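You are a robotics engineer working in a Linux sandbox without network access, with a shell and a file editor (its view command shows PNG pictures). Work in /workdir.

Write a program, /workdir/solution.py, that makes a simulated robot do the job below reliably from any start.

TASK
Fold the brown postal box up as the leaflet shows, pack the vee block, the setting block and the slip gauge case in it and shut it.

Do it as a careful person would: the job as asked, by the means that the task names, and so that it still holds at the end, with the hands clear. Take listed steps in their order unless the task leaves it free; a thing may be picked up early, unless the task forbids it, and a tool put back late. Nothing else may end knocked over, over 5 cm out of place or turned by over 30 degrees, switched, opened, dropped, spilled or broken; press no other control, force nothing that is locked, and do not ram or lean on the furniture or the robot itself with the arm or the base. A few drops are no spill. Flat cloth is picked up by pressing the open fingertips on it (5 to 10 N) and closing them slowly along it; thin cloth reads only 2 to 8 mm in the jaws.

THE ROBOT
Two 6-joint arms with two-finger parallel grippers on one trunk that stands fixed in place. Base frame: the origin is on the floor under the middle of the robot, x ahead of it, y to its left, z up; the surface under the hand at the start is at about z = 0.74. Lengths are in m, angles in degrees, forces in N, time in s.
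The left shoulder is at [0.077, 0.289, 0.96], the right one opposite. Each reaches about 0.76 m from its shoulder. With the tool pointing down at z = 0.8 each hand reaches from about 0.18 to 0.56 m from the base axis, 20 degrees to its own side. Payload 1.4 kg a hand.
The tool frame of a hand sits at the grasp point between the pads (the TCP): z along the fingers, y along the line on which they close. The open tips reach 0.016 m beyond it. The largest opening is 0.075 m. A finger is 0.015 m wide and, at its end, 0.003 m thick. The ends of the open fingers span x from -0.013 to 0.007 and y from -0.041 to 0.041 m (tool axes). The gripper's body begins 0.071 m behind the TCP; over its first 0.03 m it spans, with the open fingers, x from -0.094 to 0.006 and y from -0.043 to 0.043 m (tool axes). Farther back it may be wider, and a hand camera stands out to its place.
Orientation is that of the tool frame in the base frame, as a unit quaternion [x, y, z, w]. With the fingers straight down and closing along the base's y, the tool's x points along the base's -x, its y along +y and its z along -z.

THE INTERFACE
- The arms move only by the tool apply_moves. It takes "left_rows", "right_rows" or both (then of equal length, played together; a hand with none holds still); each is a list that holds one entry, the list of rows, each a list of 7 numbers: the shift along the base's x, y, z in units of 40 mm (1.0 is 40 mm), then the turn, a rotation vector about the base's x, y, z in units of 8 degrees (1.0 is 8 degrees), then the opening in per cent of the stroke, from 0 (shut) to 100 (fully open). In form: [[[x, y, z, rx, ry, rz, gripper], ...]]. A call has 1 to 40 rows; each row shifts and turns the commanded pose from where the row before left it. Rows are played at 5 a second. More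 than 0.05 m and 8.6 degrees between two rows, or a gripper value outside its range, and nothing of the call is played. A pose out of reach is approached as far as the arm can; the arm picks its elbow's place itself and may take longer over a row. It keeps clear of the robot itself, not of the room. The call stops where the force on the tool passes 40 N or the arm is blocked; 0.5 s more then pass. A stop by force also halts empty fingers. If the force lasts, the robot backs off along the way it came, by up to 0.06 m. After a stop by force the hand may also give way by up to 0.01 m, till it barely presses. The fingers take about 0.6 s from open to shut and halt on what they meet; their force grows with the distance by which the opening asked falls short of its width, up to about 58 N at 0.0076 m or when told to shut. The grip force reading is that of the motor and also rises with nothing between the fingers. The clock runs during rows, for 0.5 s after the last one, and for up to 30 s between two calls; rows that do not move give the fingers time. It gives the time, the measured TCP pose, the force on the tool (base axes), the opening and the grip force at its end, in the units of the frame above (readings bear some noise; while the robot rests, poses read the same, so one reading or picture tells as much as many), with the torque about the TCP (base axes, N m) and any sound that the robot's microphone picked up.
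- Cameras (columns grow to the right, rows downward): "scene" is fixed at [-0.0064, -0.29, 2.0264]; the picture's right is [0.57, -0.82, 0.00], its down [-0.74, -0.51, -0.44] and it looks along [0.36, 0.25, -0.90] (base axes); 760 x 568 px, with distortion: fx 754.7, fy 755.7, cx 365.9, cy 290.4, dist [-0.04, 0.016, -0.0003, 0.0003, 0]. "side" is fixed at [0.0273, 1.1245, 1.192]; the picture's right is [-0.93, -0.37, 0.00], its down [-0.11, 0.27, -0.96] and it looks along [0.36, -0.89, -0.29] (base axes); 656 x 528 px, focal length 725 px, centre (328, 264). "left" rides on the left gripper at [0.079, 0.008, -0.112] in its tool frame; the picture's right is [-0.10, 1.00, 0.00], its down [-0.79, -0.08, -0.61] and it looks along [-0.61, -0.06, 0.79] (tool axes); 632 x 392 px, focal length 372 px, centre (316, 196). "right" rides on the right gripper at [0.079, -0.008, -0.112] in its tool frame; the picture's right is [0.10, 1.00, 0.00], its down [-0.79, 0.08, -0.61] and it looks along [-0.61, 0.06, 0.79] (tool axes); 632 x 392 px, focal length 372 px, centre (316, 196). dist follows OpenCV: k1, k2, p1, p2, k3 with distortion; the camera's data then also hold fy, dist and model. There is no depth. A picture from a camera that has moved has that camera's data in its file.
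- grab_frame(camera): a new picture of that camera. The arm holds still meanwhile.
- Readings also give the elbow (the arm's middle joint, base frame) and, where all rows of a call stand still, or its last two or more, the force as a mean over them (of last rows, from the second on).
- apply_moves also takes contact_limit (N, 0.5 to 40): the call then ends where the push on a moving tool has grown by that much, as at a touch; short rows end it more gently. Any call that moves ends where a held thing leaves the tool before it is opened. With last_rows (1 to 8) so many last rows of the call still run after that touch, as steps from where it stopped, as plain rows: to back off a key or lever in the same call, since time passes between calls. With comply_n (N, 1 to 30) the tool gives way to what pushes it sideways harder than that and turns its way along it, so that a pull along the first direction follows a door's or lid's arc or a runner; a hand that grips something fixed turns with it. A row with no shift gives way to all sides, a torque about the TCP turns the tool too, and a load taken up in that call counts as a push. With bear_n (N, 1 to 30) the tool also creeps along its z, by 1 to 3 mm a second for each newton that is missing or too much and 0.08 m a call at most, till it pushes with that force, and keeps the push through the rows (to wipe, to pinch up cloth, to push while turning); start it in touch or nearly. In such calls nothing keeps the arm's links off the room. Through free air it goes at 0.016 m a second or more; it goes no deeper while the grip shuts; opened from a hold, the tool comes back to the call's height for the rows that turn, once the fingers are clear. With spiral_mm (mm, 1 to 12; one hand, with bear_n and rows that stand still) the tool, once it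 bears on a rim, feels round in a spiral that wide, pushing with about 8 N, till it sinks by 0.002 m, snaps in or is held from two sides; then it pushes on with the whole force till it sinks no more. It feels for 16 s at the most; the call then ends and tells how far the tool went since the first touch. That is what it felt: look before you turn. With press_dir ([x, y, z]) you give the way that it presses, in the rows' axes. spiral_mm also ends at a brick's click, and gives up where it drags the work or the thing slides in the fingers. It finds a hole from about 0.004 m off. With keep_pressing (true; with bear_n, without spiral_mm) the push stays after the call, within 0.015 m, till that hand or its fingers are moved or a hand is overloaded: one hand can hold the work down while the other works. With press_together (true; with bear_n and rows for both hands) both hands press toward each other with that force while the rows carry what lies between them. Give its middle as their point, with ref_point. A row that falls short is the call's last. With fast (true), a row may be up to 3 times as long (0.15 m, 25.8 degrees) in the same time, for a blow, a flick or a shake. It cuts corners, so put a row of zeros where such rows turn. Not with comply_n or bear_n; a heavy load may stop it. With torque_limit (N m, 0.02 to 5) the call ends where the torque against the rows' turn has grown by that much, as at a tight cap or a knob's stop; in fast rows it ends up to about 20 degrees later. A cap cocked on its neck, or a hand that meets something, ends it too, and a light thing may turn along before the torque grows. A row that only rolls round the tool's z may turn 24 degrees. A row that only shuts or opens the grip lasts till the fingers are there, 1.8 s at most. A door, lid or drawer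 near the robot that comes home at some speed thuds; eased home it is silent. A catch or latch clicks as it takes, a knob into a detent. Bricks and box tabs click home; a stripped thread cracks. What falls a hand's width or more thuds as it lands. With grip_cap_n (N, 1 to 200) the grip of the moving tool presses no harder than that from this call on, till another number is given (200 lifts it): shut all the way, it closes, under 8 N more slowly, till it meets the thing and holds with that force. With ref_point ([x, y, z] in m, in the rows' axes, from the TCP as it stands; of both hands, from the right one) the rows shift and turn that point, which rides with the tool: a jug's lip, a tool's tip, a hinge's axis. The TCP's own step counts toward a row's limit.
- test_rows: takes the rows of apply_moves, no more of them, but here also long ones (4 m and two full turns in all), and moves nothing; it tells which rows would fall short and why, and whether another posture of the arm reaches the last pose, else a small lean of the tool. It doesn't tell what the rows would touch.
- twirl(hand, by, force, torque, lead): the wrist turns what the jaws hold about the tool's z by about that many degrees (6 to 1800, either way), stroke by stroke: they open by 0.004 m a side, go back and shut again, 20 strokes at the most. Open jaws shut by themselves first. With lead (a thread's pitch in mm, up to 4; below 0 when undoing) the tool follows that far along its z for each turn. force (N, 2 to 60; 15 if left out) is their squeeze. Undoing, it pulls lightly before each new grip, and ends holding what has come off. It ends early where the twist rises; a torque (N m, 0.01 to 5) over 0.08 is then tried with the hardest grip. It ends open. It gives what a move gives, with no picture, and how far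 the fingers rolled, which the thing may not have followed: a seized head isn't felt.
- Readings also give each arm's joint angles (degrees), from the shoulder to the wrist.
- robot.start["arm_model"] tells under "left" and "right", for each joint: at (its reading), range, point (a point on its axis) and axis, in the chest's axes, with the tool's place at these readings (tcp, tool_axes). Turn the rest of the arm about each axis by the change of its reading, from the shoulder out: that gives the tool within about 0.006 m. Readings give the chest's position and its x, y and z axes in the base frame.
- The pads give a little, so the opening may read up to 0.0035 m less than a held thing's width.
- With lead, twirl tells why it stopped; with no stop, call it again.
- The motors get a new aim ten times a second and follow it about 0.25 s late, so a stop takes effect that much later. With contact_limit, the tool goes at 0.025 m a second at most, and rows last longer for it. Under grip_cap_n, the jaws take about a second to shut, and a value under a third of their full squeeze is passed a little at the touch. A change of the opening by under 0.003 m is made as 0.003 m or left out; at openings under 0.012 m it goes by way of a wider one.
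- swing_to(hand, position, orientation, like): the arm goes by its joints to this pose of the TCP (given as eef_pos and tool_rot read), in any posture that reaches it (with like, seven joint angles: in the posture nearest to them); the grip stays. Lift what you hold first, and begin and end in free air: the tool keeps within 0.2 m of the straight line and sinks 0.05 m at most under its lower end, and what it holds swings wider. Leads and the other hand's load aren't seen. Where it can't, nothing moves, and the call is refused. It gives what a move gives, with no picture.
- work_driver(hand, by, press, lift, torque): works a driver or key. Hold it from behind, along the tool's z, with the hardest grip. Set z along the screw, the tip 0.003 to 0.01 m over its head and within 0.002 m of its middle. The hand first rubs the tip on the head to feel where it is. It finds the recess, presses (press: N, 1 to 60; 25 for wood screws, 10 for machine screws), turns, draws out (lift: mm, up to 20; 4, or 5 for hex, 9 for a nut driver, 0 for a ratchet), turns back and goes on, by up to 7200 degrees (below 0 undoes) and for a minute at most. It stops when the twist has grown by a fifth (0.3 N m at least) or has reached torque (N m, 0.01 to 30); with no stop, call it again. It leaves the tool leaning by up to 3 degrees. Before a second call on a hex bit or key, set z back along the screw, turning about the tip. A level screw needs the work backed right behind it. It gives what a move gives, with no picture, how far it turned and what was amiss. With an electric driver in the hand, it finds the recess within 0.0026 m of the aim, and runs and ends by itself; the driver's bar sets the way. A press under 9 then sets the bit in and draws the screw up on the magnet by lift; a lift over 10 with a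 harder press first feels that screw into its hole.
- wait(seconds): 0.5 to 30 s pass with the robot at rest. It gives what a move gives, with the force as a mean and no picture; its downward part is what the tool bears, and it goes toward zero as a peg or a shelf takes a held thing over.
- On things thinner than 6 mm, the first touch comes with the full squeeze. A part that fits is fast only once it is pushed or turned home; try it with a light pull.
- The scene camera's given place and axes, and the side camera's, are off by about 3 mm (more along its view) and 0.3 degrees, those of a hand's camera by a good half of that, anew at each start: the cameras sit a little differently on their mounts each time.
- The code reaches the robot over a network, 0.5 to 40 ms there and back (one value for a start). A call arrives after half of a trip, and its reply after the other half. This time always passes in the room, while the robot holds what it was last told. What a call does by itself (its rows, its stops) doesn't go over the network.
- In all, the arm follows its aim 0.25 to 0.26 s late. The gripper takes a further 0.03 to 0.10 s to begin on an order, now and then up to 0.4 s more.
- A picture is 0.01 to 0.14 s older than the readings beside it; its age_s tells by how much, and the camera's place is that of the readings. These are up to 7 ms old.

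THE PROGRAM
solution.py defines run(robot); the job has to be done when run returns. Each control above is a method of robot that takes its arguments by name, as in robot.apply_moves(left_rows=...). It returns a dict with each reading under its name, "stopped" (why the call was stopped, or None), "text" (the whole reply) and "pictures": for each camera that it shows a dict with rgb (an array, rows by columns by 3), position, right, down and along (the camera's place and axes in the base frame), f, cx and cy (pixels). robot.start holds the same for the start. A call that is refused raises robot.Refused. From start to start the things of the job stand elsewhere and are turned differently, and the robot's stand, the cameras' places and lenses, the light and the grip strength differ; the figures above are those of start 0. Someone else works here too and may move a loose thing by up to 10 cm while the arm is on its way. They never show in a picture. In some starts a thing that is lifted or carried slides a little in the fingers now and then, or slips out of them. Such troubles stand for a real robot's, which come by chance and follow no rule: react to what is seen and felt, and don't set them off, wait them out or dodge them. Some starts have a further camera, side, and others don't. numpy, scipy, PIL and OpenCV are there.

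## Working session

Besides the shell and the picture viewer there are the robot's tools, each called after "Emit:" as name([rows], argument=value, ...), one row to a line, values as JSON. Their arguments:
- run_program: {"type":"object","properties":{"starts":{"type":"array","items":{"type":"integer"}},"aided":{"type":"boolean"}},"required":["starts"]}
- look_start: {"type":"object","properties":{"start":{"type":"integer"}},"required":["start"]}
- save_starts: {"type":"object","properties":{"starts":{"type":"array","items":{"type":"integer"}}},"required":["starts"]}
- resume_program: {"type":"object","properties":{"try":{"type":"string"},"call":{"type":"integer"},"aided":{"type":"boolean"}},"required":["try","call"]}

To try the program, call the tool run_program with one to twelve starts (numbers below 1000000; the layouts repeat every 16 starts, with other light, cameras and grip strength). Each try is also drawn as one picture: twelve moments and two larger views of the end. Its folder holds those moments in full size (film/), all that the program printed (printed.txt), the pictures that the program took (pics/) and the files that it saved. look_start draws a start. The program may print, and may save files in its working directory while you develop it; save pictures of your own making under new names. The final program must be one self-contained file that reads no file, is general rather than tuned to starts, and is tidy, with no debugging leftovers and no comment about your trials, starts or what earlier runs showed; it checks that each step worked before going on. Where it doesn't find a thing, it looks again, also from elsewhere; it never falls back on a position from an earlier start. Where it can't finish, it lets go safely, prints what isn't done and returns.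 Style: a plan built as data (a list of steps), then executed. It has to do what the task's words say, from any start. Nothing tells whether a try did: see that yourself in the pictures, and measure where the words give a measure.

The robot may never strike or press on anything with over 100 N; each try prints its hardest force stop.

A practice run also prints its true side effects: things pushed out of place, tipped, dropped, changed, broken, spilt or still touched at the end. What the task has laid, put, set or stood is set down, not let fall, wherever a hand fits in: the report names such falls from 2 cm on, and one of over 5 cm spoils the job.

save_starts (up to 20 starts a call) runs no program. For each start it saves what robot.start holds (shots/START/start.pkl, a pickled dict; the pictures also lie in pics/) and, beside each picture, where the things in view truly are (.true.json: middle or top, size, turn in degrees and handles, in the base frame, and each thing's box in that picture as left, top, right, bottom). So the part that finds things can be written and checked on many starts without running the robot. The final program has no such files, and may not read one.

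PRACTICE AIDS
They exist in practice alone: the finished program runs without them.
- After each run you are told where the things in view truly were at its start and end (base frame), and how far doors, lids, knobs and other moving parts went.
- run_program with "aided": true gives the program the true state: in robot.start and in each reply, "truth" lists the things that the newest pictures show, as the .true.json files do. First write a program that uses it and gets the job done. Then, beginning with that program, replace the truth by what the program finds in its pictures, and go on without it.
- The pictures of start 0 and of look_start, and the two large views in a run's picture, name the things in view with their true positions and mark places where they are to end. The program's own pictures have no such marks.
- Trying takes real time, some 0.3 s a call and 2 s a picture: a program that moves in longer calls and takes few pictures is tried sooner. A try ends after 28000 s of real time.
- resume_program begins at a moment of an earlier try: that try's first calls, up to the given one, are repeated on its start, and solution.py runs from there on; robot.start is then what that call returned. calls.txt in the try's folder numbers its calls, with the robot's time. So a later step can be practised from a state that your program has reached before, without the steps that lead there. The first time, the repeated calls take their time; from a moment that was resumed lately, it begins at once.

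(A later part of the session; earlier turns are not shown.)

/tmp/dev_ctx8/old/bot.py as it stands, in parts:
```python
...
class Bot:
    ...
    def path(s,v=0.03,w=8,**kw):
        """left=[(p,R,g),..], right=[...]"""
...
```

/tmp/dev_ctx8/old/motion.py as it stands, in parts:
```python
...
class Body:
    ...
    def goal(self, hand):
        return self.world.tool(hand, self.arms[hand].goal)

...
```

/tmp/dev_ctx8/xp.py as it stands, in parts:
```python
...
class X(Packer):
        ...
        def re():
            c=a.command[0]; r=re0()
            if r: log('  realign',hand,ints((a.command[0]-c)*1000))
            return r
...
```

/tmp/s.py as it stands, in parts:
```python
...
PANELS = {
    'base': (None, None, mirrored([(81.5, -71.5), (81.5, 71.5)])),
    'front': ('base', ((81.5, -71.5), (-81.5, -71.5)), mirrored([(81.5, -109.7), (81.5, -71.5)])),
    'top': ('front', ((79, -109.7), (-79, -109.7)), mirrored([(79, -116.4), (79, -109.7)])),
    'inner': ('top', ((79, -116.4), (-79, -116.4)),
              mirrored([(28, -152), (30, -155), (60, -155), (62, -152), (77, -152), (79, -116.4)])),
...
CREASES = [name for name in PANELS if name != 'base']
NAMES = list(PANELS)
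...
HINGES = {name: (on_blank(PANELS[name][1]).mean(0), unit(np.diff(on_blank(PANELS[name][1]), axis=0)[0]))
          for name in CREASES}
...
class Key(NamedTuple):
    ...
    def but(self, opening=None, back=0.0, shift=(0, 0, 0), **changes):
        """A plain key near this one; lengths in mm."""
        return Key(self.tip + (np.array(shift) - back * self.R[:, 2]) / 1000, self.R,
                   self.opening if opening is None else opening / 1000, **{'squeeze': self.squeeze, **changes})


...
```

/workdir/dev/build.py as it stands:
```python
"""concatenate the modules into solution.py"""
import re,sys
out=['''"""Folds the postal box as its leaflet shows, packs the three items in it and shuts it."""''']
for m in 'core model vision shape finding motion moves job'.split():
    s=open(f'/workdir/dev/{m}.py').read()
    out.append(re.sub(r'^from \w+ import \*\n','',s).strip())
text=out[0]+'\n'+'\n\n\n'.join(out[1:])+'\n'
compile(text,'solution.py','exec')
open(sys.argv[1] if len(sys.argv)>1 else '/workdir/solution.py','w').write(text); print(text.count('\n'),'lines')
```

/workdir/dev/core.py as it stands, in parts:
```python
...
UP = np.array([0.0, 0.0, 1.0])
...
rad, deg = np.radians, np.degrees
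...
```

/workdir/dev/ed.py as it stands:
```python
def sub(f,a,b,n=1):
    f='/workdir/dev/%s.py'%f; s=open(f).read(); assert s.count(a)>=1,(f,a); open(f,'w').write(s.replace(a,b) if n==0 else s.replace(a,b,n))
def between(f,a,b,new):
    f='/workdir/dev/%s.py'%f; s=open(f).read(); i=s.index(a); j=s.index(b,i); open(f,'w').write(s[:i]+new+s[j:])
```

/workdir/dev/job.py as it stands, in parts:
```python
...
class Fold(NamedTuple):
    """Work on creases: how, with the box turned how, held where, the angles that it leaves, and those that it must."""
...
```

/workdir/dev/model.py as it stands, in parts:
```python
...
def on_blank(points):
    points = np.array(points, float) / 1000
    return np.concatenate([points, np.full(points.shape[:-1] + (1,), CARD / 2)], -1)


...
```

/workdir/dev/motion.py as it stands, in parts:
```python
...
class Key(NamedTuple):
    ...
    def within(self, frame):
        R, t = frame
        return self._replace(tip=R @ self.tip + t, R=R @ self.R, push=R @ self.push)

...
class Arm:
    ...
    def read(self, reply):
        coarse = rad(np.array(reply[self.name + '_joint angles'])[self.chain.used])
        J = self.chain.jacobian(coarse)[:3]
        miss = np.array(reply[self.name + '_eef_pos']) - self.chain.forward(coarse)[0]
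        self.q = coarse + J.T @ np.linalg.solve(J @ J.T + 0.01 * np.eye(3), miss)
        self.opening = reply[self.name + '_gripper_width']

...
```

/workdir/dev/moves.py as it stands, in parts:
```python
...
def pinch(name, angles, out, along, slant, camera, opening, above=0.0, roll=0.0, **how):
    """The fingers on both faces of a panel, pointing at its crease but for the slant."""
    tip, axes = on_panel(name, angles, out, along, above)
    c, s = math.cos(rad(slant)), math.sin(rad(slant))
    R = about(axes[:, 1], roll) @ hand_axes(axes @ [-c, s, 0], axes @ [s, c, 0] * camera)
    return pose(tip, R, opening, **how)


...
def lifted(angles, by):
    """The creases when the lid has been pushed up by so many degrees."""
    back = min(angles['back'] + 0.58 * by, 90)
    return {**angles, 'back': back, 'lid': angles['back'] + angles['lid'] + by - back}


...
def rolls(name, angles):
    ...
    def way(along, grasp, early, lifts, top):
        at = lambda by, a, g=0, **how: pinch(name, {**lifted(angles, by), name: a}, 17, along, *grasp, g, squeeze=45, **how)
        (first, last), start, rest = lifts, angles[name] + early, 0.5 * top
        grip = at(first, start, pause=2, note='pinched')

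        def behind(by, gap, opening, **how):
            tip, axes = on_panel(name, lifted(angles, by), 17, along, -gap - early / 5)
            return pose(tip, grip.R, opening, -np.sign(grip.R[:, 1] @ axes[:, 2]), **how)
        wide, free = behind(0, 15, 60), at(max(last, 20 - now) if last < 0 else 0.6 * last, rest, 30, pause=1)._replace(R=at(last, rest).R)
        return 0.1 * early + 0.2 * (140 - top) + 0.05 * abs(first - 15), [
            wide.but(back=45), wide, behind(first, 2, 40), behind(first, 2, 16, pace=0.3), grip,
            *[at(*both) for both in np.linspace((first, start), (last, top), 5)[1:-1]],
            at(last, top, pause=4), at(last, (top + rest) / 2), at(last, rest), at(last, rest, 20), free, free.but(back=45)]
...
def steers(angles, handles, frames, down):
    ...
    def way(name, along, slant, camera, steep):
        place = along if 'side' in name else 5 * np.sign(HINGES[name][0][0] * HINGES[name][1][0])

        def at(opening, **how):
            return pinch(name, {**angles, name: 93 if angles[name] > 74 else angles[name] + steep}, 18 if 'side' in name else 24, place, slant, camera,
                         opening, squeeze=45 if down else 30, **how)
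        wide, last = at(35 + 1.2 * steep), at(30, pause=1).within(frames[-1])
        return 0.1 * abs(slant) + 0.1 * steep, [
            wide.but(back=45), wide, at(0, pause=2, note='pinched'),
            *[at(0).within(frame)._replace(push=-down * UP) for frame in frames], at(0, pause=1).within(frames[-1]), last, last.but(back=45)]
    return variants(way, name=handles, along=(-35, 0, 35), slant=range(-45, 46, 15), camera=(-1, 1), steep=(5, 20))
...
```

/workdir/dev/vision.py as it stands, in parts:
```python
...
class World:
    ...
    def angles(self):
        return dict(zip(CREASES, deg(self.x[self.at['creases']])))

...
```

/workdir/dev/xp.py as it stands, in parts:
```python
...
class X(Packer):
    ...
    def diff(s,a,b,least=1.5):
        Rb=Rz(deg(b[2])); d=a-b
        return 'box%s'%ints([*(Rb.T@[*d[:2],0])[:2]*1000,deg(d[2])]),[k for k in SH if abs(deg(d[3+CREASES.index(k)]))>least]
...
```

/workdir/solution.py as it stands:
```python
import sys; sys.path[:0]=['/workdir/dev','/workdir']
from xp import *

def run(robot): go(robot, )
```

```bash
cd /workdir && cat dev/core.py dev/model.py; sed -n '1,/^class Likeness/p' dev/finding.py
```

```text
import math
import re
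from collections import Counter
from contextlib import suppress
from functools import lru_cache, partial
from itertools import product
from typing import Callable, NamedTuple

import cv2
import numpy as np
from scipy.sparse.csgraph import dijkstra
from scipy.spatial.distance import cdist
from scipy.spatial.transform import Rotation
from scipy.ndimage import map_coordinates

HANDS = ('left', 'right')
CAMERAS = ('scene', *HANDS)
TABLE_Z = 0.74
CARD = 0.003
TIP = 0.016
STROKE = 0.075
UP = np.array([0.0, 0.0, 1.0])
DOWN = np.diag([-1.0, 1.0, -1.0])
rad, deg = np.radians, np.degrees


def spin(vector):
    angle = math.hypot(*vector) + 1e-12
    K = cross_matrix(vector) / angle
    return np.eye(3) + math.sin(angle) * K + (1 - math.cos(angle)) * K @ K


def unspin(R):
    return Rotation.from_matrix(R).as_rotvec()


def about(axis, degrees):
    return spin(np.array(axis, float) * rad(degrees))


def Rx(d): return about((1, 0, 0), d)
def Ry(d): return about((0, 1, 0), d)
def Rz(d): return about((0, 0, 1), d)


def unit(v):
    v = np.asarray(v, float)
    return v / np.maximum(np.linalg.norm(v, axis=-1, keepdims=True), 1e-12)


def bearing(way):
    return math.atan2(way[1], way[0])


def wrap(a):
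    return (a + np.pi) % (2 * np.pi) - np.pi


def orthonormal(R):
    u, _, vt = np.linalg.svd(R)
    return u @ vt


def cross_matrix(a):
    return np.array([[0, -a[2], a[1]], [a[2], 0, -a[0]], [-a[1], a[0], 0]])


def other(hand):
    return HANDS[1 - HANDS.index(hand)]


def frame_at(x, y, yaw, height=0.0):
    return Rz(deg(yaw)), np.array([x, y, TABLE_Z + height])


def put(frame, points):
    return points @ frame[0].T + frame[1]


def relative(frame, to):
    return to[0].T @ frame[0], to[0].T @ (frame[1] - to[1])


def ramp(values, zero, one):
    return np.clip((values - zero) / (one - zero), 0, 1)


def climb(score, x, steps, halvings=3):
    """Climb to a top of the score, one coordinate at a time, in ever shorter steps."""
    x, best = np.array(x, float), score(x)
    for scale in 0.5 ** np.arange(halvings + 1):
        for _ in range(8):
            before = best
            for step in np.vstack([np.diag(steps), -np.diag(steps)]) * scale:
                while (value := score(x + step)) > best:
                    x, best = x + step, value
            if best == before:
                break
    return best, x


class Trouble(Exception):
    """A step did not work."""


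class Chain:
    """Kinematics of one arm."""

    def __init__(self, model, chest):
        self.used = [i for i, r in enumerate(model['range']) if r[1] > r[0]]
        self.q0 = rad(np.array(model['at'])[self.used])
        self.limits = rad(np.array(model['range'])[self.used])
        self.points = np.array(model['point'])[self.used] + chest
        self.axes = unit(np.array(model['axis'])[self.used])
        self.p0 = np.array(model['tcp']) + chest
        self.R0 = orthonormal(np.array(model['tool_axes']).T)
        self.K = np.array([cross_matrix(a) for a in self.axes])
        self.KK = self.K @ self.K
        a, b = self.axes[4], self.axes[5]
        s = np.linalg.lstsq(np.c_[a, -b], self.points[5] - self.points[4], rcond=None)[0]
        wrist = self.points[5] + s[1] * b
        self.wrist = self.R0.T @ (wrist - self.p0)
        self.foot = self.points[0] * [1, 1, 0]
        side = unit(self.axes[1] * [1, 1, 0])
        out = np.cross(side, UP)
        flat = lambda p: complex((p - self.foot) @ out, p[2])
        self.shoulder = flat(self.points[1])
        self.links = np.diff([flat(p) for p in (*self.points[1:4], wrist)])
        self.azimuth0 = np.arctan2(out[1], out[0])
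        self.bend0 = np.arcsin(self.R0[:, 2] @ side)
        along = unit(self.R0[:, 2] - side * (self.R0[:, 2] @ side))
        self.pitch0 = np.arctan2(along[2], along @ out)
        hinge = np.cross(along, side)
        self.roll0 = np.arctan2(hinge @ self.R0[:, 1], hinge @ self.R0[:, 0])
        self.signs = np.sign([self.axes[0, 2], -1, -self.axes[2] @ side, -self.axes[3] @ side,
                              self.axes[4] @ hinge, -self.axes[5] @ self.R0[:, 2]])
        self.ahead = self.inverse(self.foot + [0.32, 0, 0.8], DOWN)[0]

    def skew(self, q, zeros):
        """How far the joints stand off these readings when their zeros are off. What that would do to the tool's place
        in front of the arm is made up for, as far as small turns of the joints can."""
        J, shift = self.jacobian(q), np.subtract(*self.forward([self.ahead, self.ahead + zeros])[0])
        mend = np.linalg.solve(J.swapaxes(-1, -2) @ J + 1e-5 * np.eye(6), (shift @ J[..., :3, :])[..., None])[..., 0]
        return zeros + mend / np.maximum(np.abs(mend).max(-1, keepdims=True) / rad(8), 1)

    def jacobian(self, q):
        """How the tool shifts and turns with each joint."""
        p, _, points, axes = self.forward(q)
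        return np.concatenate([np.cross(axes, p[..., None, :] - points), axes], -1).swapaxes(-1, -2)

    def forward(self, q):
        """Tool place and axes, and each joint's point and axis, for rows of joint angles."""
        q = np.asarray(q, float)
        R = np.broadcast_to(np.eye(3), q.shape[:-1] + (3, 3))
        t = np.zeros(q.shape[:-1] + (3,))
        points, axes = [], []
        for i in range(6):
            points.append(R @ self.points[i] + t)
            axes.append(R @ self.axes[i])
            d = (q[..., i] - self.q0[i])[..., None, None]
            R = R @ (np.eye(3) + np.sin(d) * self.K[i] + (1 - np.cos(d)) * self.KK[i])
            t = points[-1] - R @ self.points[i]
        return R @ self.p0 + t, R @ self.R0, np.stack(points, -2), np.stack(axes, -2)

    def inverse(self, p, R):
        """Elbow-up joint angles for rows of poses, and how far each lies beyond the arm's length."""
        wrist = p + R @ self.wrist
        azimuth = np.arctan2(wrist[..., 1] - self.foot[1], wrist[..., 0] - self.foot[0])
        out = np.stack([np.cos(azimuth), np.sin(azimuth), 0 * azimuth], -1)
        side = np.cross(UP, out)
        z = R[..., :, 2]
        lean = np.clip((z * side).sum(-1), -1, 1)
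        along = unit(z - side * lean[..., None])
        pitch = wrap(np.arctan2(along[..., 2], (along * out).sum(-1)) - self.pitch0)
        hinge = np.cross(along, side)
        roll = np.arctan2((hinge * R[..., :, 1]).sum(-1), (hinge * R[..., :, 0]).sum(-1))
        span = (((wrist - self.foot) * out).sum(-1) + 1j * wrist[..., 2]
                - self.links[2] * np.exp(1j * pitch) - self.shoulder)
        a, b = np.abs(self.links[:2])
        d = np.clip(np.abs(span), abs(a - b) + 1e-4, a + b - 0.002)
        upper = np.angle(span) + np.arccos((a * a + d * d - b * b) / (2 * a * d))
        fore = np.angle(span) - np.arccos((b * b + d * d - a * a) / (2 * b * d))
        upper, fore = wrap(upper - np.angle(self.links[0])), wrap(fore - np.angle(self.links[1]))
        change = np.stack([azimuth - self.azimuth0, upper, fore - upper, pitch - fore,
                           np.arcsin(lean) - self.bend0, roll - self.roll0], -1)
        middle = self.limits.mean(1)
        return middle + wrap(self.q0 + self.signs * change - middle), np.abs(span) - (a + b - 0.002)
from core import *


def mirrored(half):
    return half + [(-u, v) for u, v in half[::-1]]


def flipped(points):
    return [(-u, v) for u, v in points[::-1]]


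# The blank in mm, as it lies flat: u runs across it, v towards the lid. name: (parent, crease, outline)
PANELS = {
    'base': (None, None, mirrored([(81.5, -71.5), (81.5, 71.5)])),
    'front': ('base', ((81.5, -71.5), (-81.5, -71.5)), mirrored([(81.5, -109.7), (81.5, -71.5)])),
    'top': ('front', ((79, -109.7), (-79, -109.7)), mirrored([(79, -116.4), (79, -109.7)])),
    'inner': ('top', ((79, -116.4), (-79, -116.4)),
              mirrored([(28, -152), (30, -155), (60, -155), (62, -152), (77, -152), (79, -116.4)])),
    'back': ('base', ((-81.5, 71.5), (81.5, 71.5)), mirrored([(81.5, 71.5), (81.5, 109.5)])),
    'lid': ('back', ((-77, 109.5), (77, 109.5)), mirrored([(77, 109.5), (77, 114), (77, 238), (77, 242.8)])),
    'flap': ('lid', ((-72, 242.8), (72, 242.8)), mirrored([(72, 242.8), (61, 273)])),
}
for _name, _parent, _crease, _outline in (
        ('side', 'base', [(81.5, 68.1), (81.5, -68.1)], [(81.5, -68.1), (119.7, -68.1), (119.7, 68.1), (81.5, 68.1)]),
        ('front ear', 'side+', [(118, -68.1), (84.5, -68.1)],
         [(84.5, -68.1), (84.5, -117), (108, -117), (118, -97), (118, -68.1)]),
        ('back ear', 'side+', [(84.5, 68.1), (118, 68.1)],
         [(84.5, 68.1), (118, 68.1), (118, 96), (109, 115.3), (84.5, 115.3)]),
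        ('wing', 'lid', [(77, 238), (77, 114)],
         [(77, 114), (85, 119), (95, 129), (102, 139), (107, 150), (107, 226), (77, 238)])):
    PANELS[_name + '+'] = (_parent, _crease, _outline)
    PANELS[_name + '-'] = (_parent.replace('+', '-'), flipped(_crease), flipped(_outline))
SLOTS = [[(27, -62.8), (63, -62.8), (63, -66.8), (27, -66.8)], [(-63, -62.8), (-27, -62.8), (-27, -66.8), (-63, -66.8)]]
CREASES = [name for name in PANELS if name != 'base']
NAMES = list(PANELS)
TRAY = dict.fromkeys(('front', 'top', 'inner', 'side-', 'side+', 'front ear-', 'front ear+'), 90)


class Item(NamedTuple):
    """A thing to pack: its size (mm), weight (N), colour, how light it is, its share of the box and its groove (mm)."""
    size: tuple
    weight: float
    colour: str
    shade: int
    cell: tuple
    groove: tuple = ()

    def bounds(self):
        return np.array(self.size) * [[-0.0005, -0.0005, 0], [0.0005, 0.0005, 0.001]]

    def corners(self):
        return np.array(list(product(*self.bounds().T)))

    def slot(self):
        return np.r_[np.mean(self.cell, 0) / 1000, CARD]

    def faces(self):
        """The corners of its upper faces."""
        x, y, z = np.array(self.size) / [2, 2, 1]
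        ridge = [(-y, z), *self.groove, (y, z)]
        return np.array([[(end, *point) for point in pair for end in (-x, x)] for pair in zip(ridge, ridge[1:])]) / 1000

    def period(self):
        """The turn after which it looks much the same."""
        return np.pi if self.size[0] > 1.2 * self.size[1] else np.pi / 2


ITEMS = {'vee block': Item((45, 40, 25), 2.5, 'steel', -1, ((7, -55), (72, 12)), ((-14, 25), (0, 10), (14, 25))),
         'setting block': Item((60, 40, 20), 3.0, 'steel', 1, ((-72, -55), (11, 12))),
         'slip gauge case': Item((72, 44, 22), 1.5, 'wood', 0, ((-72, 9), (72, 72)))}
LEAFLET = np.array([[-0.21, 0, -0.02], [0.21, 0.3, 0]])
LEAFLET_LEAN = 60


def on_blank(points):
    points = np.array(points, float) / 1000
    return np.concatenate([points, np.full(points.shape[:-1] + (1,), CARD / 2)], -1)


HINGES = {name: (on_blank(PANELS[name][1]).mean(0), unit(np.diff(on_blank(PANELS[name][1]), axis=0)[0]))
          for name in CREASES}


@lru_cache(4096)
def bend(name, angle):
    middle, way = HINGES[name]
    turn = about(way, angle)
    return turn, middle - turn @ middle


def panel_frame(name, angles):
    """A panel's turn and shift from the flat blank, in the box's frame."""
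    if name == 'base':
        return np.eye(3), np.zeros(3)
    (R, t), (turn, shift) = panel_frame(PANELS[name][0], angles), bend(name, angles.get(name, 0.0))
    return R @ turn, R @ shift + t


def fold(angles):
    return {name: panel_frame(name, angles) for name in NAMES}


def carries(crease, name):
    while name is not None and name != crease:
        name = PANELS[name][0]
    return name is not None


def edge_samples(step=0.004):
    """Points along all edges: place, direction, panel, and the crease they lie on (0 for a cut edge)."""
    rows = []
    for i, name in enumerate(NAMES):
        loops = [PANELS[name][2]] + (SLOTS if name == 'base' else [])
        for loop in map(on_blank, loops):
            for a, b in zip(loop, np.roll(loop, -1, 0)):
                length = np.linalg.norm(b - a)
                if length < 0.0038:
                    continue
                n = max(1, round(length / step))
                for p in a + (b - a) * ((np.arange(n) + 0.5) / n)[:, None]:
                    on = 0
                    for k, other in enumerate(NAMES[1:], 1):
                        if name in (other, PANELS[other][0]):
                            c, d = on_blank(PANELS[other][1])
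                            s = np.clip((p - c) @ (d - c) / ((d - c) @ (d - c)), 0, 1)
                            if np.linalg.norm(c + s * (d - c) - p) < 0.0006:
                                on = k
                    if on in (0, i):
                        rows.append((p, (b - a) / length, i, on))
    return [np.array(column) for column in zip(*rows)]


EDGE_POINT, EDGE_WAY, EDGE_PANEL, EDGE_CREASE = edge_samples()
CARRIES = np.array([[carries(crease, name) for crease in CREASES] for name in NAMES])
HULLS = [cv2.convexHull(on_blank(PANELS[name][2])[:, :2].astype(np.float32))[:, 0].astype(float) for name in NAMES]
SLABS = [np.array([(u, v, z) for u, v in hull for z in (0, CARD)]) for hull in HULLS]


def slabs(pose, angles):
    """The corners of every panel, in the base frame."""
    frame, placed = frame_at(*pose), fold(angles)
    return [put(frame, put(placed[name], slab)) for name, slab in zip(NAMES, SLABS)]


def settled(state):
    """The box's (x, y, yaw, creases), given that a front which stays upright holds the whole tray square."""
    square = np.isin(['x', 'y', 'yaw', *CREASES], list(TRAY)) & (state[3 + CREASES.index('front')] > rad(66))
    return np.where(square, rad(90), state)


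def inside(hull, points):
    """How far points lie inside a convex outline (below zero outside)."""
    ways = unit(np.roll(hull, -1, 0) - hull)
    d = points[..., None, :] - hull
    return (ways[:, 0] * d[..., 1] - ways[:, 1] * d[..., 0]).min(-1)


def first_panel(placed, eye, rays):
    """For rays from the eye (box frame): how many ray lengths away the first panel is, and which it is."""
    nearest, which = np.full(len(rays), np.inf), np.full(len(rays), -1)
    for i, name in enumerate(NAMES):
        R, t = placed[name]
        origin, d = R.T @ (eye - t), rays @ R
        with np.errstate(divide='ignore', invalid='ignore'):
            s = (CARD / 2 + np.sign(origin[2] - CARD / 2) * CARD / 2 - origin[2]) / d[:, 2]
            hit = (s > 0) & (s < nearest) & (inside(HULLS[i], origin[:2] + s[:, None] * d[:, :2]) > 0)
        nearest[hit], which[hit] = s[hit], i
    return nearest, which
from shape import *

CELL = 0.004
GROUND = np.stack(np.meshgrid(np.arange(0, 1.1, CELL), np.arange(-0.7, 0.8, CELL), [TABLE_Z]), -1)[:, :, 0]
PATCH = np.stack(np.meshgrid(*[np.arange(-78, 79) * CELL] * 2), -1)


def from_above(views, layer):
    """What the views show of a layer on the table's plane, as a map; zero where nothing is seen."""
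    total, weight = 0, 0.01
    for view in views:
        pixels = view.project(GROUND).astype(np.float32)
        seen = cv2.remap(view.clear, pixels, None, cv2.INTER_LINEAR) * ((GROUND - view.t) @ view.R[:, 2] > 0.05)
        seen *= (np.linalg.norm(GROUND - view.t, axis=-1) < 0.7) if view.name in HANDS else 8
        total = total + seen * cv2.remap(layer(view).astype(np.float32), pixels, None, cv2.INTER_LINEAR)
        weight = weight + seen
    return total / weight


def matches(ground, pattern):
    """For each turn, how well and at which (x, y, yaw) a pattern over PATCH best fits a map; the best first."""
    found = []
    for yaw in range(-180, 180, 4):
        turn = cv2.getRotationMatrix2D((len(PATCH) // 2,) * 2, -yaw, 1)
        fit = cv2.filter2D(ground, -1, cv2.warpAffine(pattern.astype(np.float32), turn, pattern.shape),
                           borderType=cv2.BORDER_CONSTANT)
        found.append((fit.max() / np.abs(pattern).sum(), *GROUND.reshape(-1, 3)[fit.argmax(), :2], rad(yaw)))
    return np.array(sorted(found, reverse=True))


def outline(points):
    return cv2.approxPolyDP(cv2.convexHull(np.float32(points)), CELL, True)[:, 0].astype(float)


def find_table(views):
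    """The outline of the table's top."""
    green = cv2.morphologyEx(np.uint8(from_above(views, lambda view: view.table) > 0.5), cv2.MORPH_OPEN, np.ones((7, 7)))
    if green.sum() < 5000:
        raise Trouble('the table is not in sight')
    return outline(GROUND[green > 0][:, :2])


def find_blank(views, table):
    depth = np.max([inside(hull, PATCH) for hull in HULLS], axis=0)
    pattern = np.select([depth > 0.02, depth > -0.001, depth > -0.02], [0.5, 1, -1])
    ground = from_above(views, lambda view: view.card - view.table) * (inside(table, GROUND[..., :2]) > 0)
    fit, *pose = matches(ground, pattern)[0]
    return pose if fit > 0.4 else None


def leaflet_block(x, y, yaw):
    return Rz(deg(yaw)) @ Rx(LEAFLET_LEAN), np.array([x, y, TABLE_Z]), LEAFLET


def find_leaflet(views, table):
    """The leaflet is told by its lower edge: white behind it, the table before and beside it."""
    def paper(view):
        lighter = view.light - np.average(view.light, weights=view.table + 1e-9)
        return ramp(lighter, -0.3, 0.4) * ramp(view.warm, 0.09, 0.13) * ramp(view.warm, 0.3, 0.25) - view.table

    along, behind = np.abs(PATCH[..., 0]) - LEAFLET[1, 0], PATCH[..., 1]
    pattern = np.select([np.abs(behind) > 0.022, (along < 0) & (behind > 0), along < 0.03], [0, 1, -1])
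    likely = matches(from_above(views, paper) * (inside(table, GROUND[..., :2]) > 0), pattern)[:30]
    layers = [paper(view) * view.clear for view in views]

    def cover(pose):
        return sum(view.total(layer, [block_corners(*leaflet_block(*pose))]) for view, layer in zip(views, layers))
    return leaflet_block(*max(likely, key=lambda row: row[0] * cover(row[1:]))[1:]) if likely[0, 0] > 0.3 else None


def item_marks(view, item, distance):
    """The pixels of an item's colour, with labels and holes filled in and thin fringes left out."""
    def disc(width):
        return cv2.getStructuringElement(cv2.MORPH_ELLIPSE, (max(5, int(width * view.f[0] / distance) | 1),) * 2)
    marks = view.colours[item.colour].astype(np.float32)
    if item.colour == 'wood':
        marks = cv2.dilate(cv2.morphologyEx(marks, cv2.MORPH_CLOSE, disc(0.024)), disc(0)) * (1 - view.table)
    return cv2.morphologyEx(marks, cv2.MORPH_OPEN, disc(0.007))


def fit_item(view, item, place, height):
    """How well, and at which (x, y, yaw, height) near a place, an item fits the view. Its upright faces mirror
    their surroundings, so they need only be dark."""
    marks, faces = item_marks(view, item, math.dist(view.t, [*place, TABLE_Z])) * view.clear, item.faces()
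    solids = np.concatenate([faces, faces * [1, 1, 0]], 1)

    def total(layer, pose, parts):
        return view.total(layer, put(frame_at(*pose, height), parts))

    def mean(layer, weight, pose, parts):
        return total(layer * weight, pose, parts) / (total(weight, pose, parts) + 1)
    ground = view.card if height else view.table
    darker = np.log(mean(np.exp(3 * view.light), ground * view.clear, [*place, 0], solids * [3, 3, 1]) + 1) / 3 - view.light
    dark = view.clear * ramp(darker, 0.3, 0.6) * (0.55 - 0.3 * view.table * (item.colour == 'wood'))
    above, beside = 2 * marks - view.clear, 2 * np.maximum(marks, dark) - view.clear
    _, pose = max((climb(lambda pose: total(above, pose, faces) + total(beside, pose, solids), [*place, yaw], [0.006, 0.006, 0.2])
                   for yaw in rad([0, 45, 90, 135])), key=lambda top: top[0])
    hulls = item.corners()[None], item.corners()[None] * [1.6, 1.6, 1]
    inner, outer = (np.array([cv2.contourArea(view.outline(put(frame_at(*pose, height), hull[0]))) / 256,
                              total(view.clear, pose, hull), total(marks, pose, hull)]) for hull in hulls)
    seen, (_, around, spill) = inner[1] / (inner[0] + 1), (outer - inner) / (outer[0] - inner[0] + 1)
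    shade = item.shade * (-0.1 - mean(darker, marks, pose, faces))
    doubt = 0.8 * spill / (around + 0.05) + 0.3 * max(-shade, 0) + max(0.8 - seen, 0) + 0.4 * max(0.7 - around, 0)
    return mean(marks, view.clear, pose, faces) - doubt, np.r_[pose, height]


def find_items(view, allowed, level, known):
    """Where a view shows items, at allowed places and on what lies there; each is likelier where it was known to be."""
    found = {}
    while True:
        fits = []
        for name in set(ITEMS) - set(found):
            item = ITEMS[name]
            marks = item_marks(view, item, 1.4 * (view.t[2] - TABLE_Z))
            _, _, stats, middles = cv2.connectedComponentsWithStats(np.uint8(marks * view.clear > 0.5))
            for place, size in zip(view.on_table(middles, 0.018)[1:], stats[1:, cv2.CC_STAT_AREA]):
                usual = cv2.contourArea(view.outline(put(frame_at(*place, 0), item.corners()))) / 256
                steep = math.dist(view.t[:2], place) < max(0.3, 1.3 * (view.t[2] - TABLE_Z))
                if 0.25 * usual < size < 3 * usual and steep and allowed(place):
                    fit, pose = fit_item(view, item, place, level(place))
                    fits.append((fit + 0.15 * (name in known and math.dist(pose[:2], known[name][:2]) < 0.025), name, pose))
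        fit, name, pose = max(fits, key=lambda entry: entry[0], default=(0, None, None))
        if fit < 0.68:
            return found
        found[name] = pose
        view.hide(put(frame_at(*pose), ITEMS[name].corners()))


class Likeness:
```

```bash
cd /workdir && python3 - <<'EOF'
import sys; sys.path.insert(0,'/workdir/dev')
from ed import *
sub('core',"from scipy.ndimage import map_coordinates\n","")
sub('core',"from scipy.sparse","from scipy.ndimage import map_coordinates\nfrom scipy.sparse")
sub('model',"for k, other in enumerate(NAMES[1:], 1):\n                        if name in (other, PANELS[other][0]):\n                            c, d = on_blank(PANELS[other][1])","for k, crease in enumerate(CREASES, 1):\n                        if name in (crease, PANELS[crease][0]):\n                            c, d = on_blank(PANELS[crease][1])")
EOF
python3 dev/build.py && python3 - <<'EOF'
import ast,re,collections
s=open('/workdir/solution.py').read(); t=ast.parse(s)
names=[n.name for n in ast.walk(t) if isinstance(n,(ast.FunctionDef,ast.ClassDef))]+[x.id for n in t.body if isinstance(n,ast.Assign) for x in ast.walk(n.targets[0]) if isinstance(x,ast.Name)]
print([n for n in set(names) if len(re.findall(r'\b%s\b'%n,s))<2])
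for f in ast.walk(t):
    if isinstance(f,ast.FunctionDef):
        used={x.id for x in ast.walk(f) if isinstance(x,ast.Name) and isinstance(x.ctx,ast.Load)}
        st={x.id for x in ast.walk(f) if isinstance(x,ast.Name) and isinstance(x.ctx,ast.Store)}|{a.arg for a in f.args.args}
        if st-used-{'_','self'}: print(f.name,st-used-{'_','self'})
print(max(map(len,s.split('\n'))), sum(len(l)>140 for l in s.split('\n')))
print(re.findall(r'#.*',s))
EOF
grep -n "open(\|pickle\|truth\|import" solution.py
```

```text
2313 lines
['run', '__call__']
presses {'angles'}
ending {'at'}
151 8
['# The blank in mm, as it lies flat: u runs across it, v towards the lid. name: (parent, crease, outline)', '# The outline of a finger as its camera sees it, in mm: tool x, distance out from its pad, tool z.', "# Balls that stand for the hand, in mm: tool x, y, z and radius. A finger's y is counted out from its pad.", '# Where each hand waits, with its camera on the middle of the table.']
2:import math
3:import re
4:from collections import Counter
5:from contextlib import suppress
6:from functools import lru_cache, partial
7:from itertools import product
8:from typing import Callable, NamedTuple
10:import cv2
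11:import numpy as np
12:from scipy.ndimage import map_coordinates
13:from scipy.sparse.csgraph import dijkstra
14:from scipy.spatial.distance import cdist
15:from scipy.spatial.transform import Rotation
```

```bash
cd /workdir && awk 'length>140{print FILENAME": "FNR": "$0}' dev/{core,model,vision,shape,finding,motion,moves,job}.py
```

```text
dev/moves.py: 150:     return variants(way, along=[38 * upper], grasp=lid_grasps(upper), early=(15, 30, 45), lifts=[(by, by) for by in (8, 20, 35)], top=(120, 140))
dev/moves.py: 256:             return pinch(name, {**angles, name: 93 if angles[name] > 74 else angles[name] + steep}, 18 if 'side' in name else 24, place, slant, camera,
dev/moves.py: 261:             *[at(0).within(frame)._replace(push=-down * UP) for frame in frames], at(0, pause=1).within(frames[-1]), last, last.but(back=45)]
dev/moves.py: 293:             return at(deg(np.angle(span)), abs(span), np.interp(angle, (125, 150, 175), (13, 21, 26)), np.interp(angle, (120, 170), (0, 5)), **how)
dev/moves.py: 350:             over(item, R), on.but(shift=(-9, 0, 35)), on.but(shift=(-10, 0, 10), note='settle'), on.but(shift=(-10, 0, 0)), on.but(pace=0.3),
dev/job.py: 275:         for how, goal in [(by_grip, goal), (by_grip, (now + goal) / 2)] * bool(handles) + [(by_touch, np.r_[goal[:2], now[2]])] * (not load):
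dev/job.py: 488:     return Fold(f'turn the {ear} in', partial(crimps, ear), (yaw,), partial(pins, -u * np.r_[0, 25, 50], -v * np.r_[35, 10, -15], (0, 0), 12),
dev/job.py: 495: SQUARE = [Fold(f'square the {side} up', partial(squares, side), (15,), None, {side: 88}, lambda a, side=side: a[side] > 85, tries=4, vital=False)
```

```bash
cd /workdir && python3 - <<'EOF'
import sys; sys.path.insert(0,'/workdir/dev')
from ed import *
sub('moves',"early=(15, 30, 45), lifts=[(by","early=(15, 30, 45),\n                    lifts=[(by")
between('moves',"        place = along if 'side' in name","        wide, last = at(35","""        place = (18, along) if 'side' in name else (24, 5 * np.sign(HINGES[name][0][0] * HINGES[name][1][0]))
        upright = {**angles, name: 93 if angles[name] > 74 else angles[name] + steep}

        def at(opening, **how):
            return pinch(name, upright, *place, slant, camera, opening, squeeze=45 if down else 30, **how)
""")
sub('moves',"""            wide.but(back=45), wide, at(0, pause=2, note='pinched'),
            *[at(0).within(frame)._replace(push=-down * UP) for frame in frames], at(0, pause=1)""","""            wide.but(back=45), wide, at(0, pause=2, note='pinched'), *[at(0).within(frame)._replace(push=-down * UP) for frame in frames],
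            at(0, pause=1)""")
sub('moves',"            return at(deg(np.angle(span)), abs(span), np.interp(angle, (125, 150, 175), (13, 21, 26)), np.interp(angle, (120, 170), (0, 5)), **how)",
"            push = np.interp(angle, (125, 150, 175), (13, 21, 26)), np.interp(angle, (120, 170), (0, 5))\n            return at(deg(np.angle(span)), abs(span), *push, **how)")
sub('moves',"on.but(shift=(-10, 0, 0)), on.but(pace=0.3),\n            *[","on.but(shift=(-10, 0, 0)),\n            on.but(pace=0.3), *[")
sub('job',"        for how, goal in [(by_grip, goal), (by_grip, (now + goal) / 2)] * bool(handles) + [(by_touch, np.r_[goal[:2], now[2]])] * (not load):",
"        grips, touches = [(by_grip, goal), (by_grip, (now + goal) / 2)], [(by_touch, np.r_[goal[:2], now[2]])]\n        for how, goal in grips * bool(handles) + touches * (not load):")
sub('job',"""    return Fold(f'turn the {ear} in', partial(crimps, ear), (yaw,), partial(pins, -u * np.r_[0, 25, 50], -v * np.r_[35, 10, -15], (0, 0), 12),
                {ear: 87}""","""    pin = partial(pins, -u * np.r_[0, 25, 50], -v * np.r_[35, 10, -15], (0, 0), 12)
    return Fold(f'turn the {ear} in', partial(crimps, ear), (yaw,), pin, {ear: 87}""")
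sub('job',"a[side] > 85, tries=4, vital=False)\n          for side","a[side] > 85,\n               tries=4, vital=False) for side")
sub('moves',"""        at = lambda by, a, g=0, **how: pinch(name, {**lifted(angles, by), name: a}, 17, along, *grasp, g, squeeze=45, **how)
""","""        def at(by, a, g=0, **how):
            return pinch(name, {**lifted(angles, by), name: a}, 17, along, *grasp, g, squeeze=45, **how)
""")
sub('core',"""        flat = lambda p: complex((p - self.foot) @ out, p[2])
        self.shoulder = flat(self.points[1])
        self.links = np.diff([flat(p) for p in (*self.points[1:4], wrist)])
""","""        flat = [complex((p - self.foot) @ out, p[2]) for p in (*self.points[1:4], wrist)]
        self.shoulder, self.links = flat[0], np.diff(flat)
""")
EOF
python3 dev/mock.py 4 2>&1 | tail -2; python3 dev/build.py; mkdir -p dev/old/run164; cp dev/{core,model,vision,shape,finding,motion,moves,job,xp}.py solution.py dev/old/run164/; (setsid nohup sh -c 'for i in $(seq 200); do free -m | awk "/Mem/{print \$3}" >> /tmp/mem.txt; sleep 20; done' >/dev/null 2>&1 &)
```

```text
LEFT [] t=796 real=42

2316 lines
```

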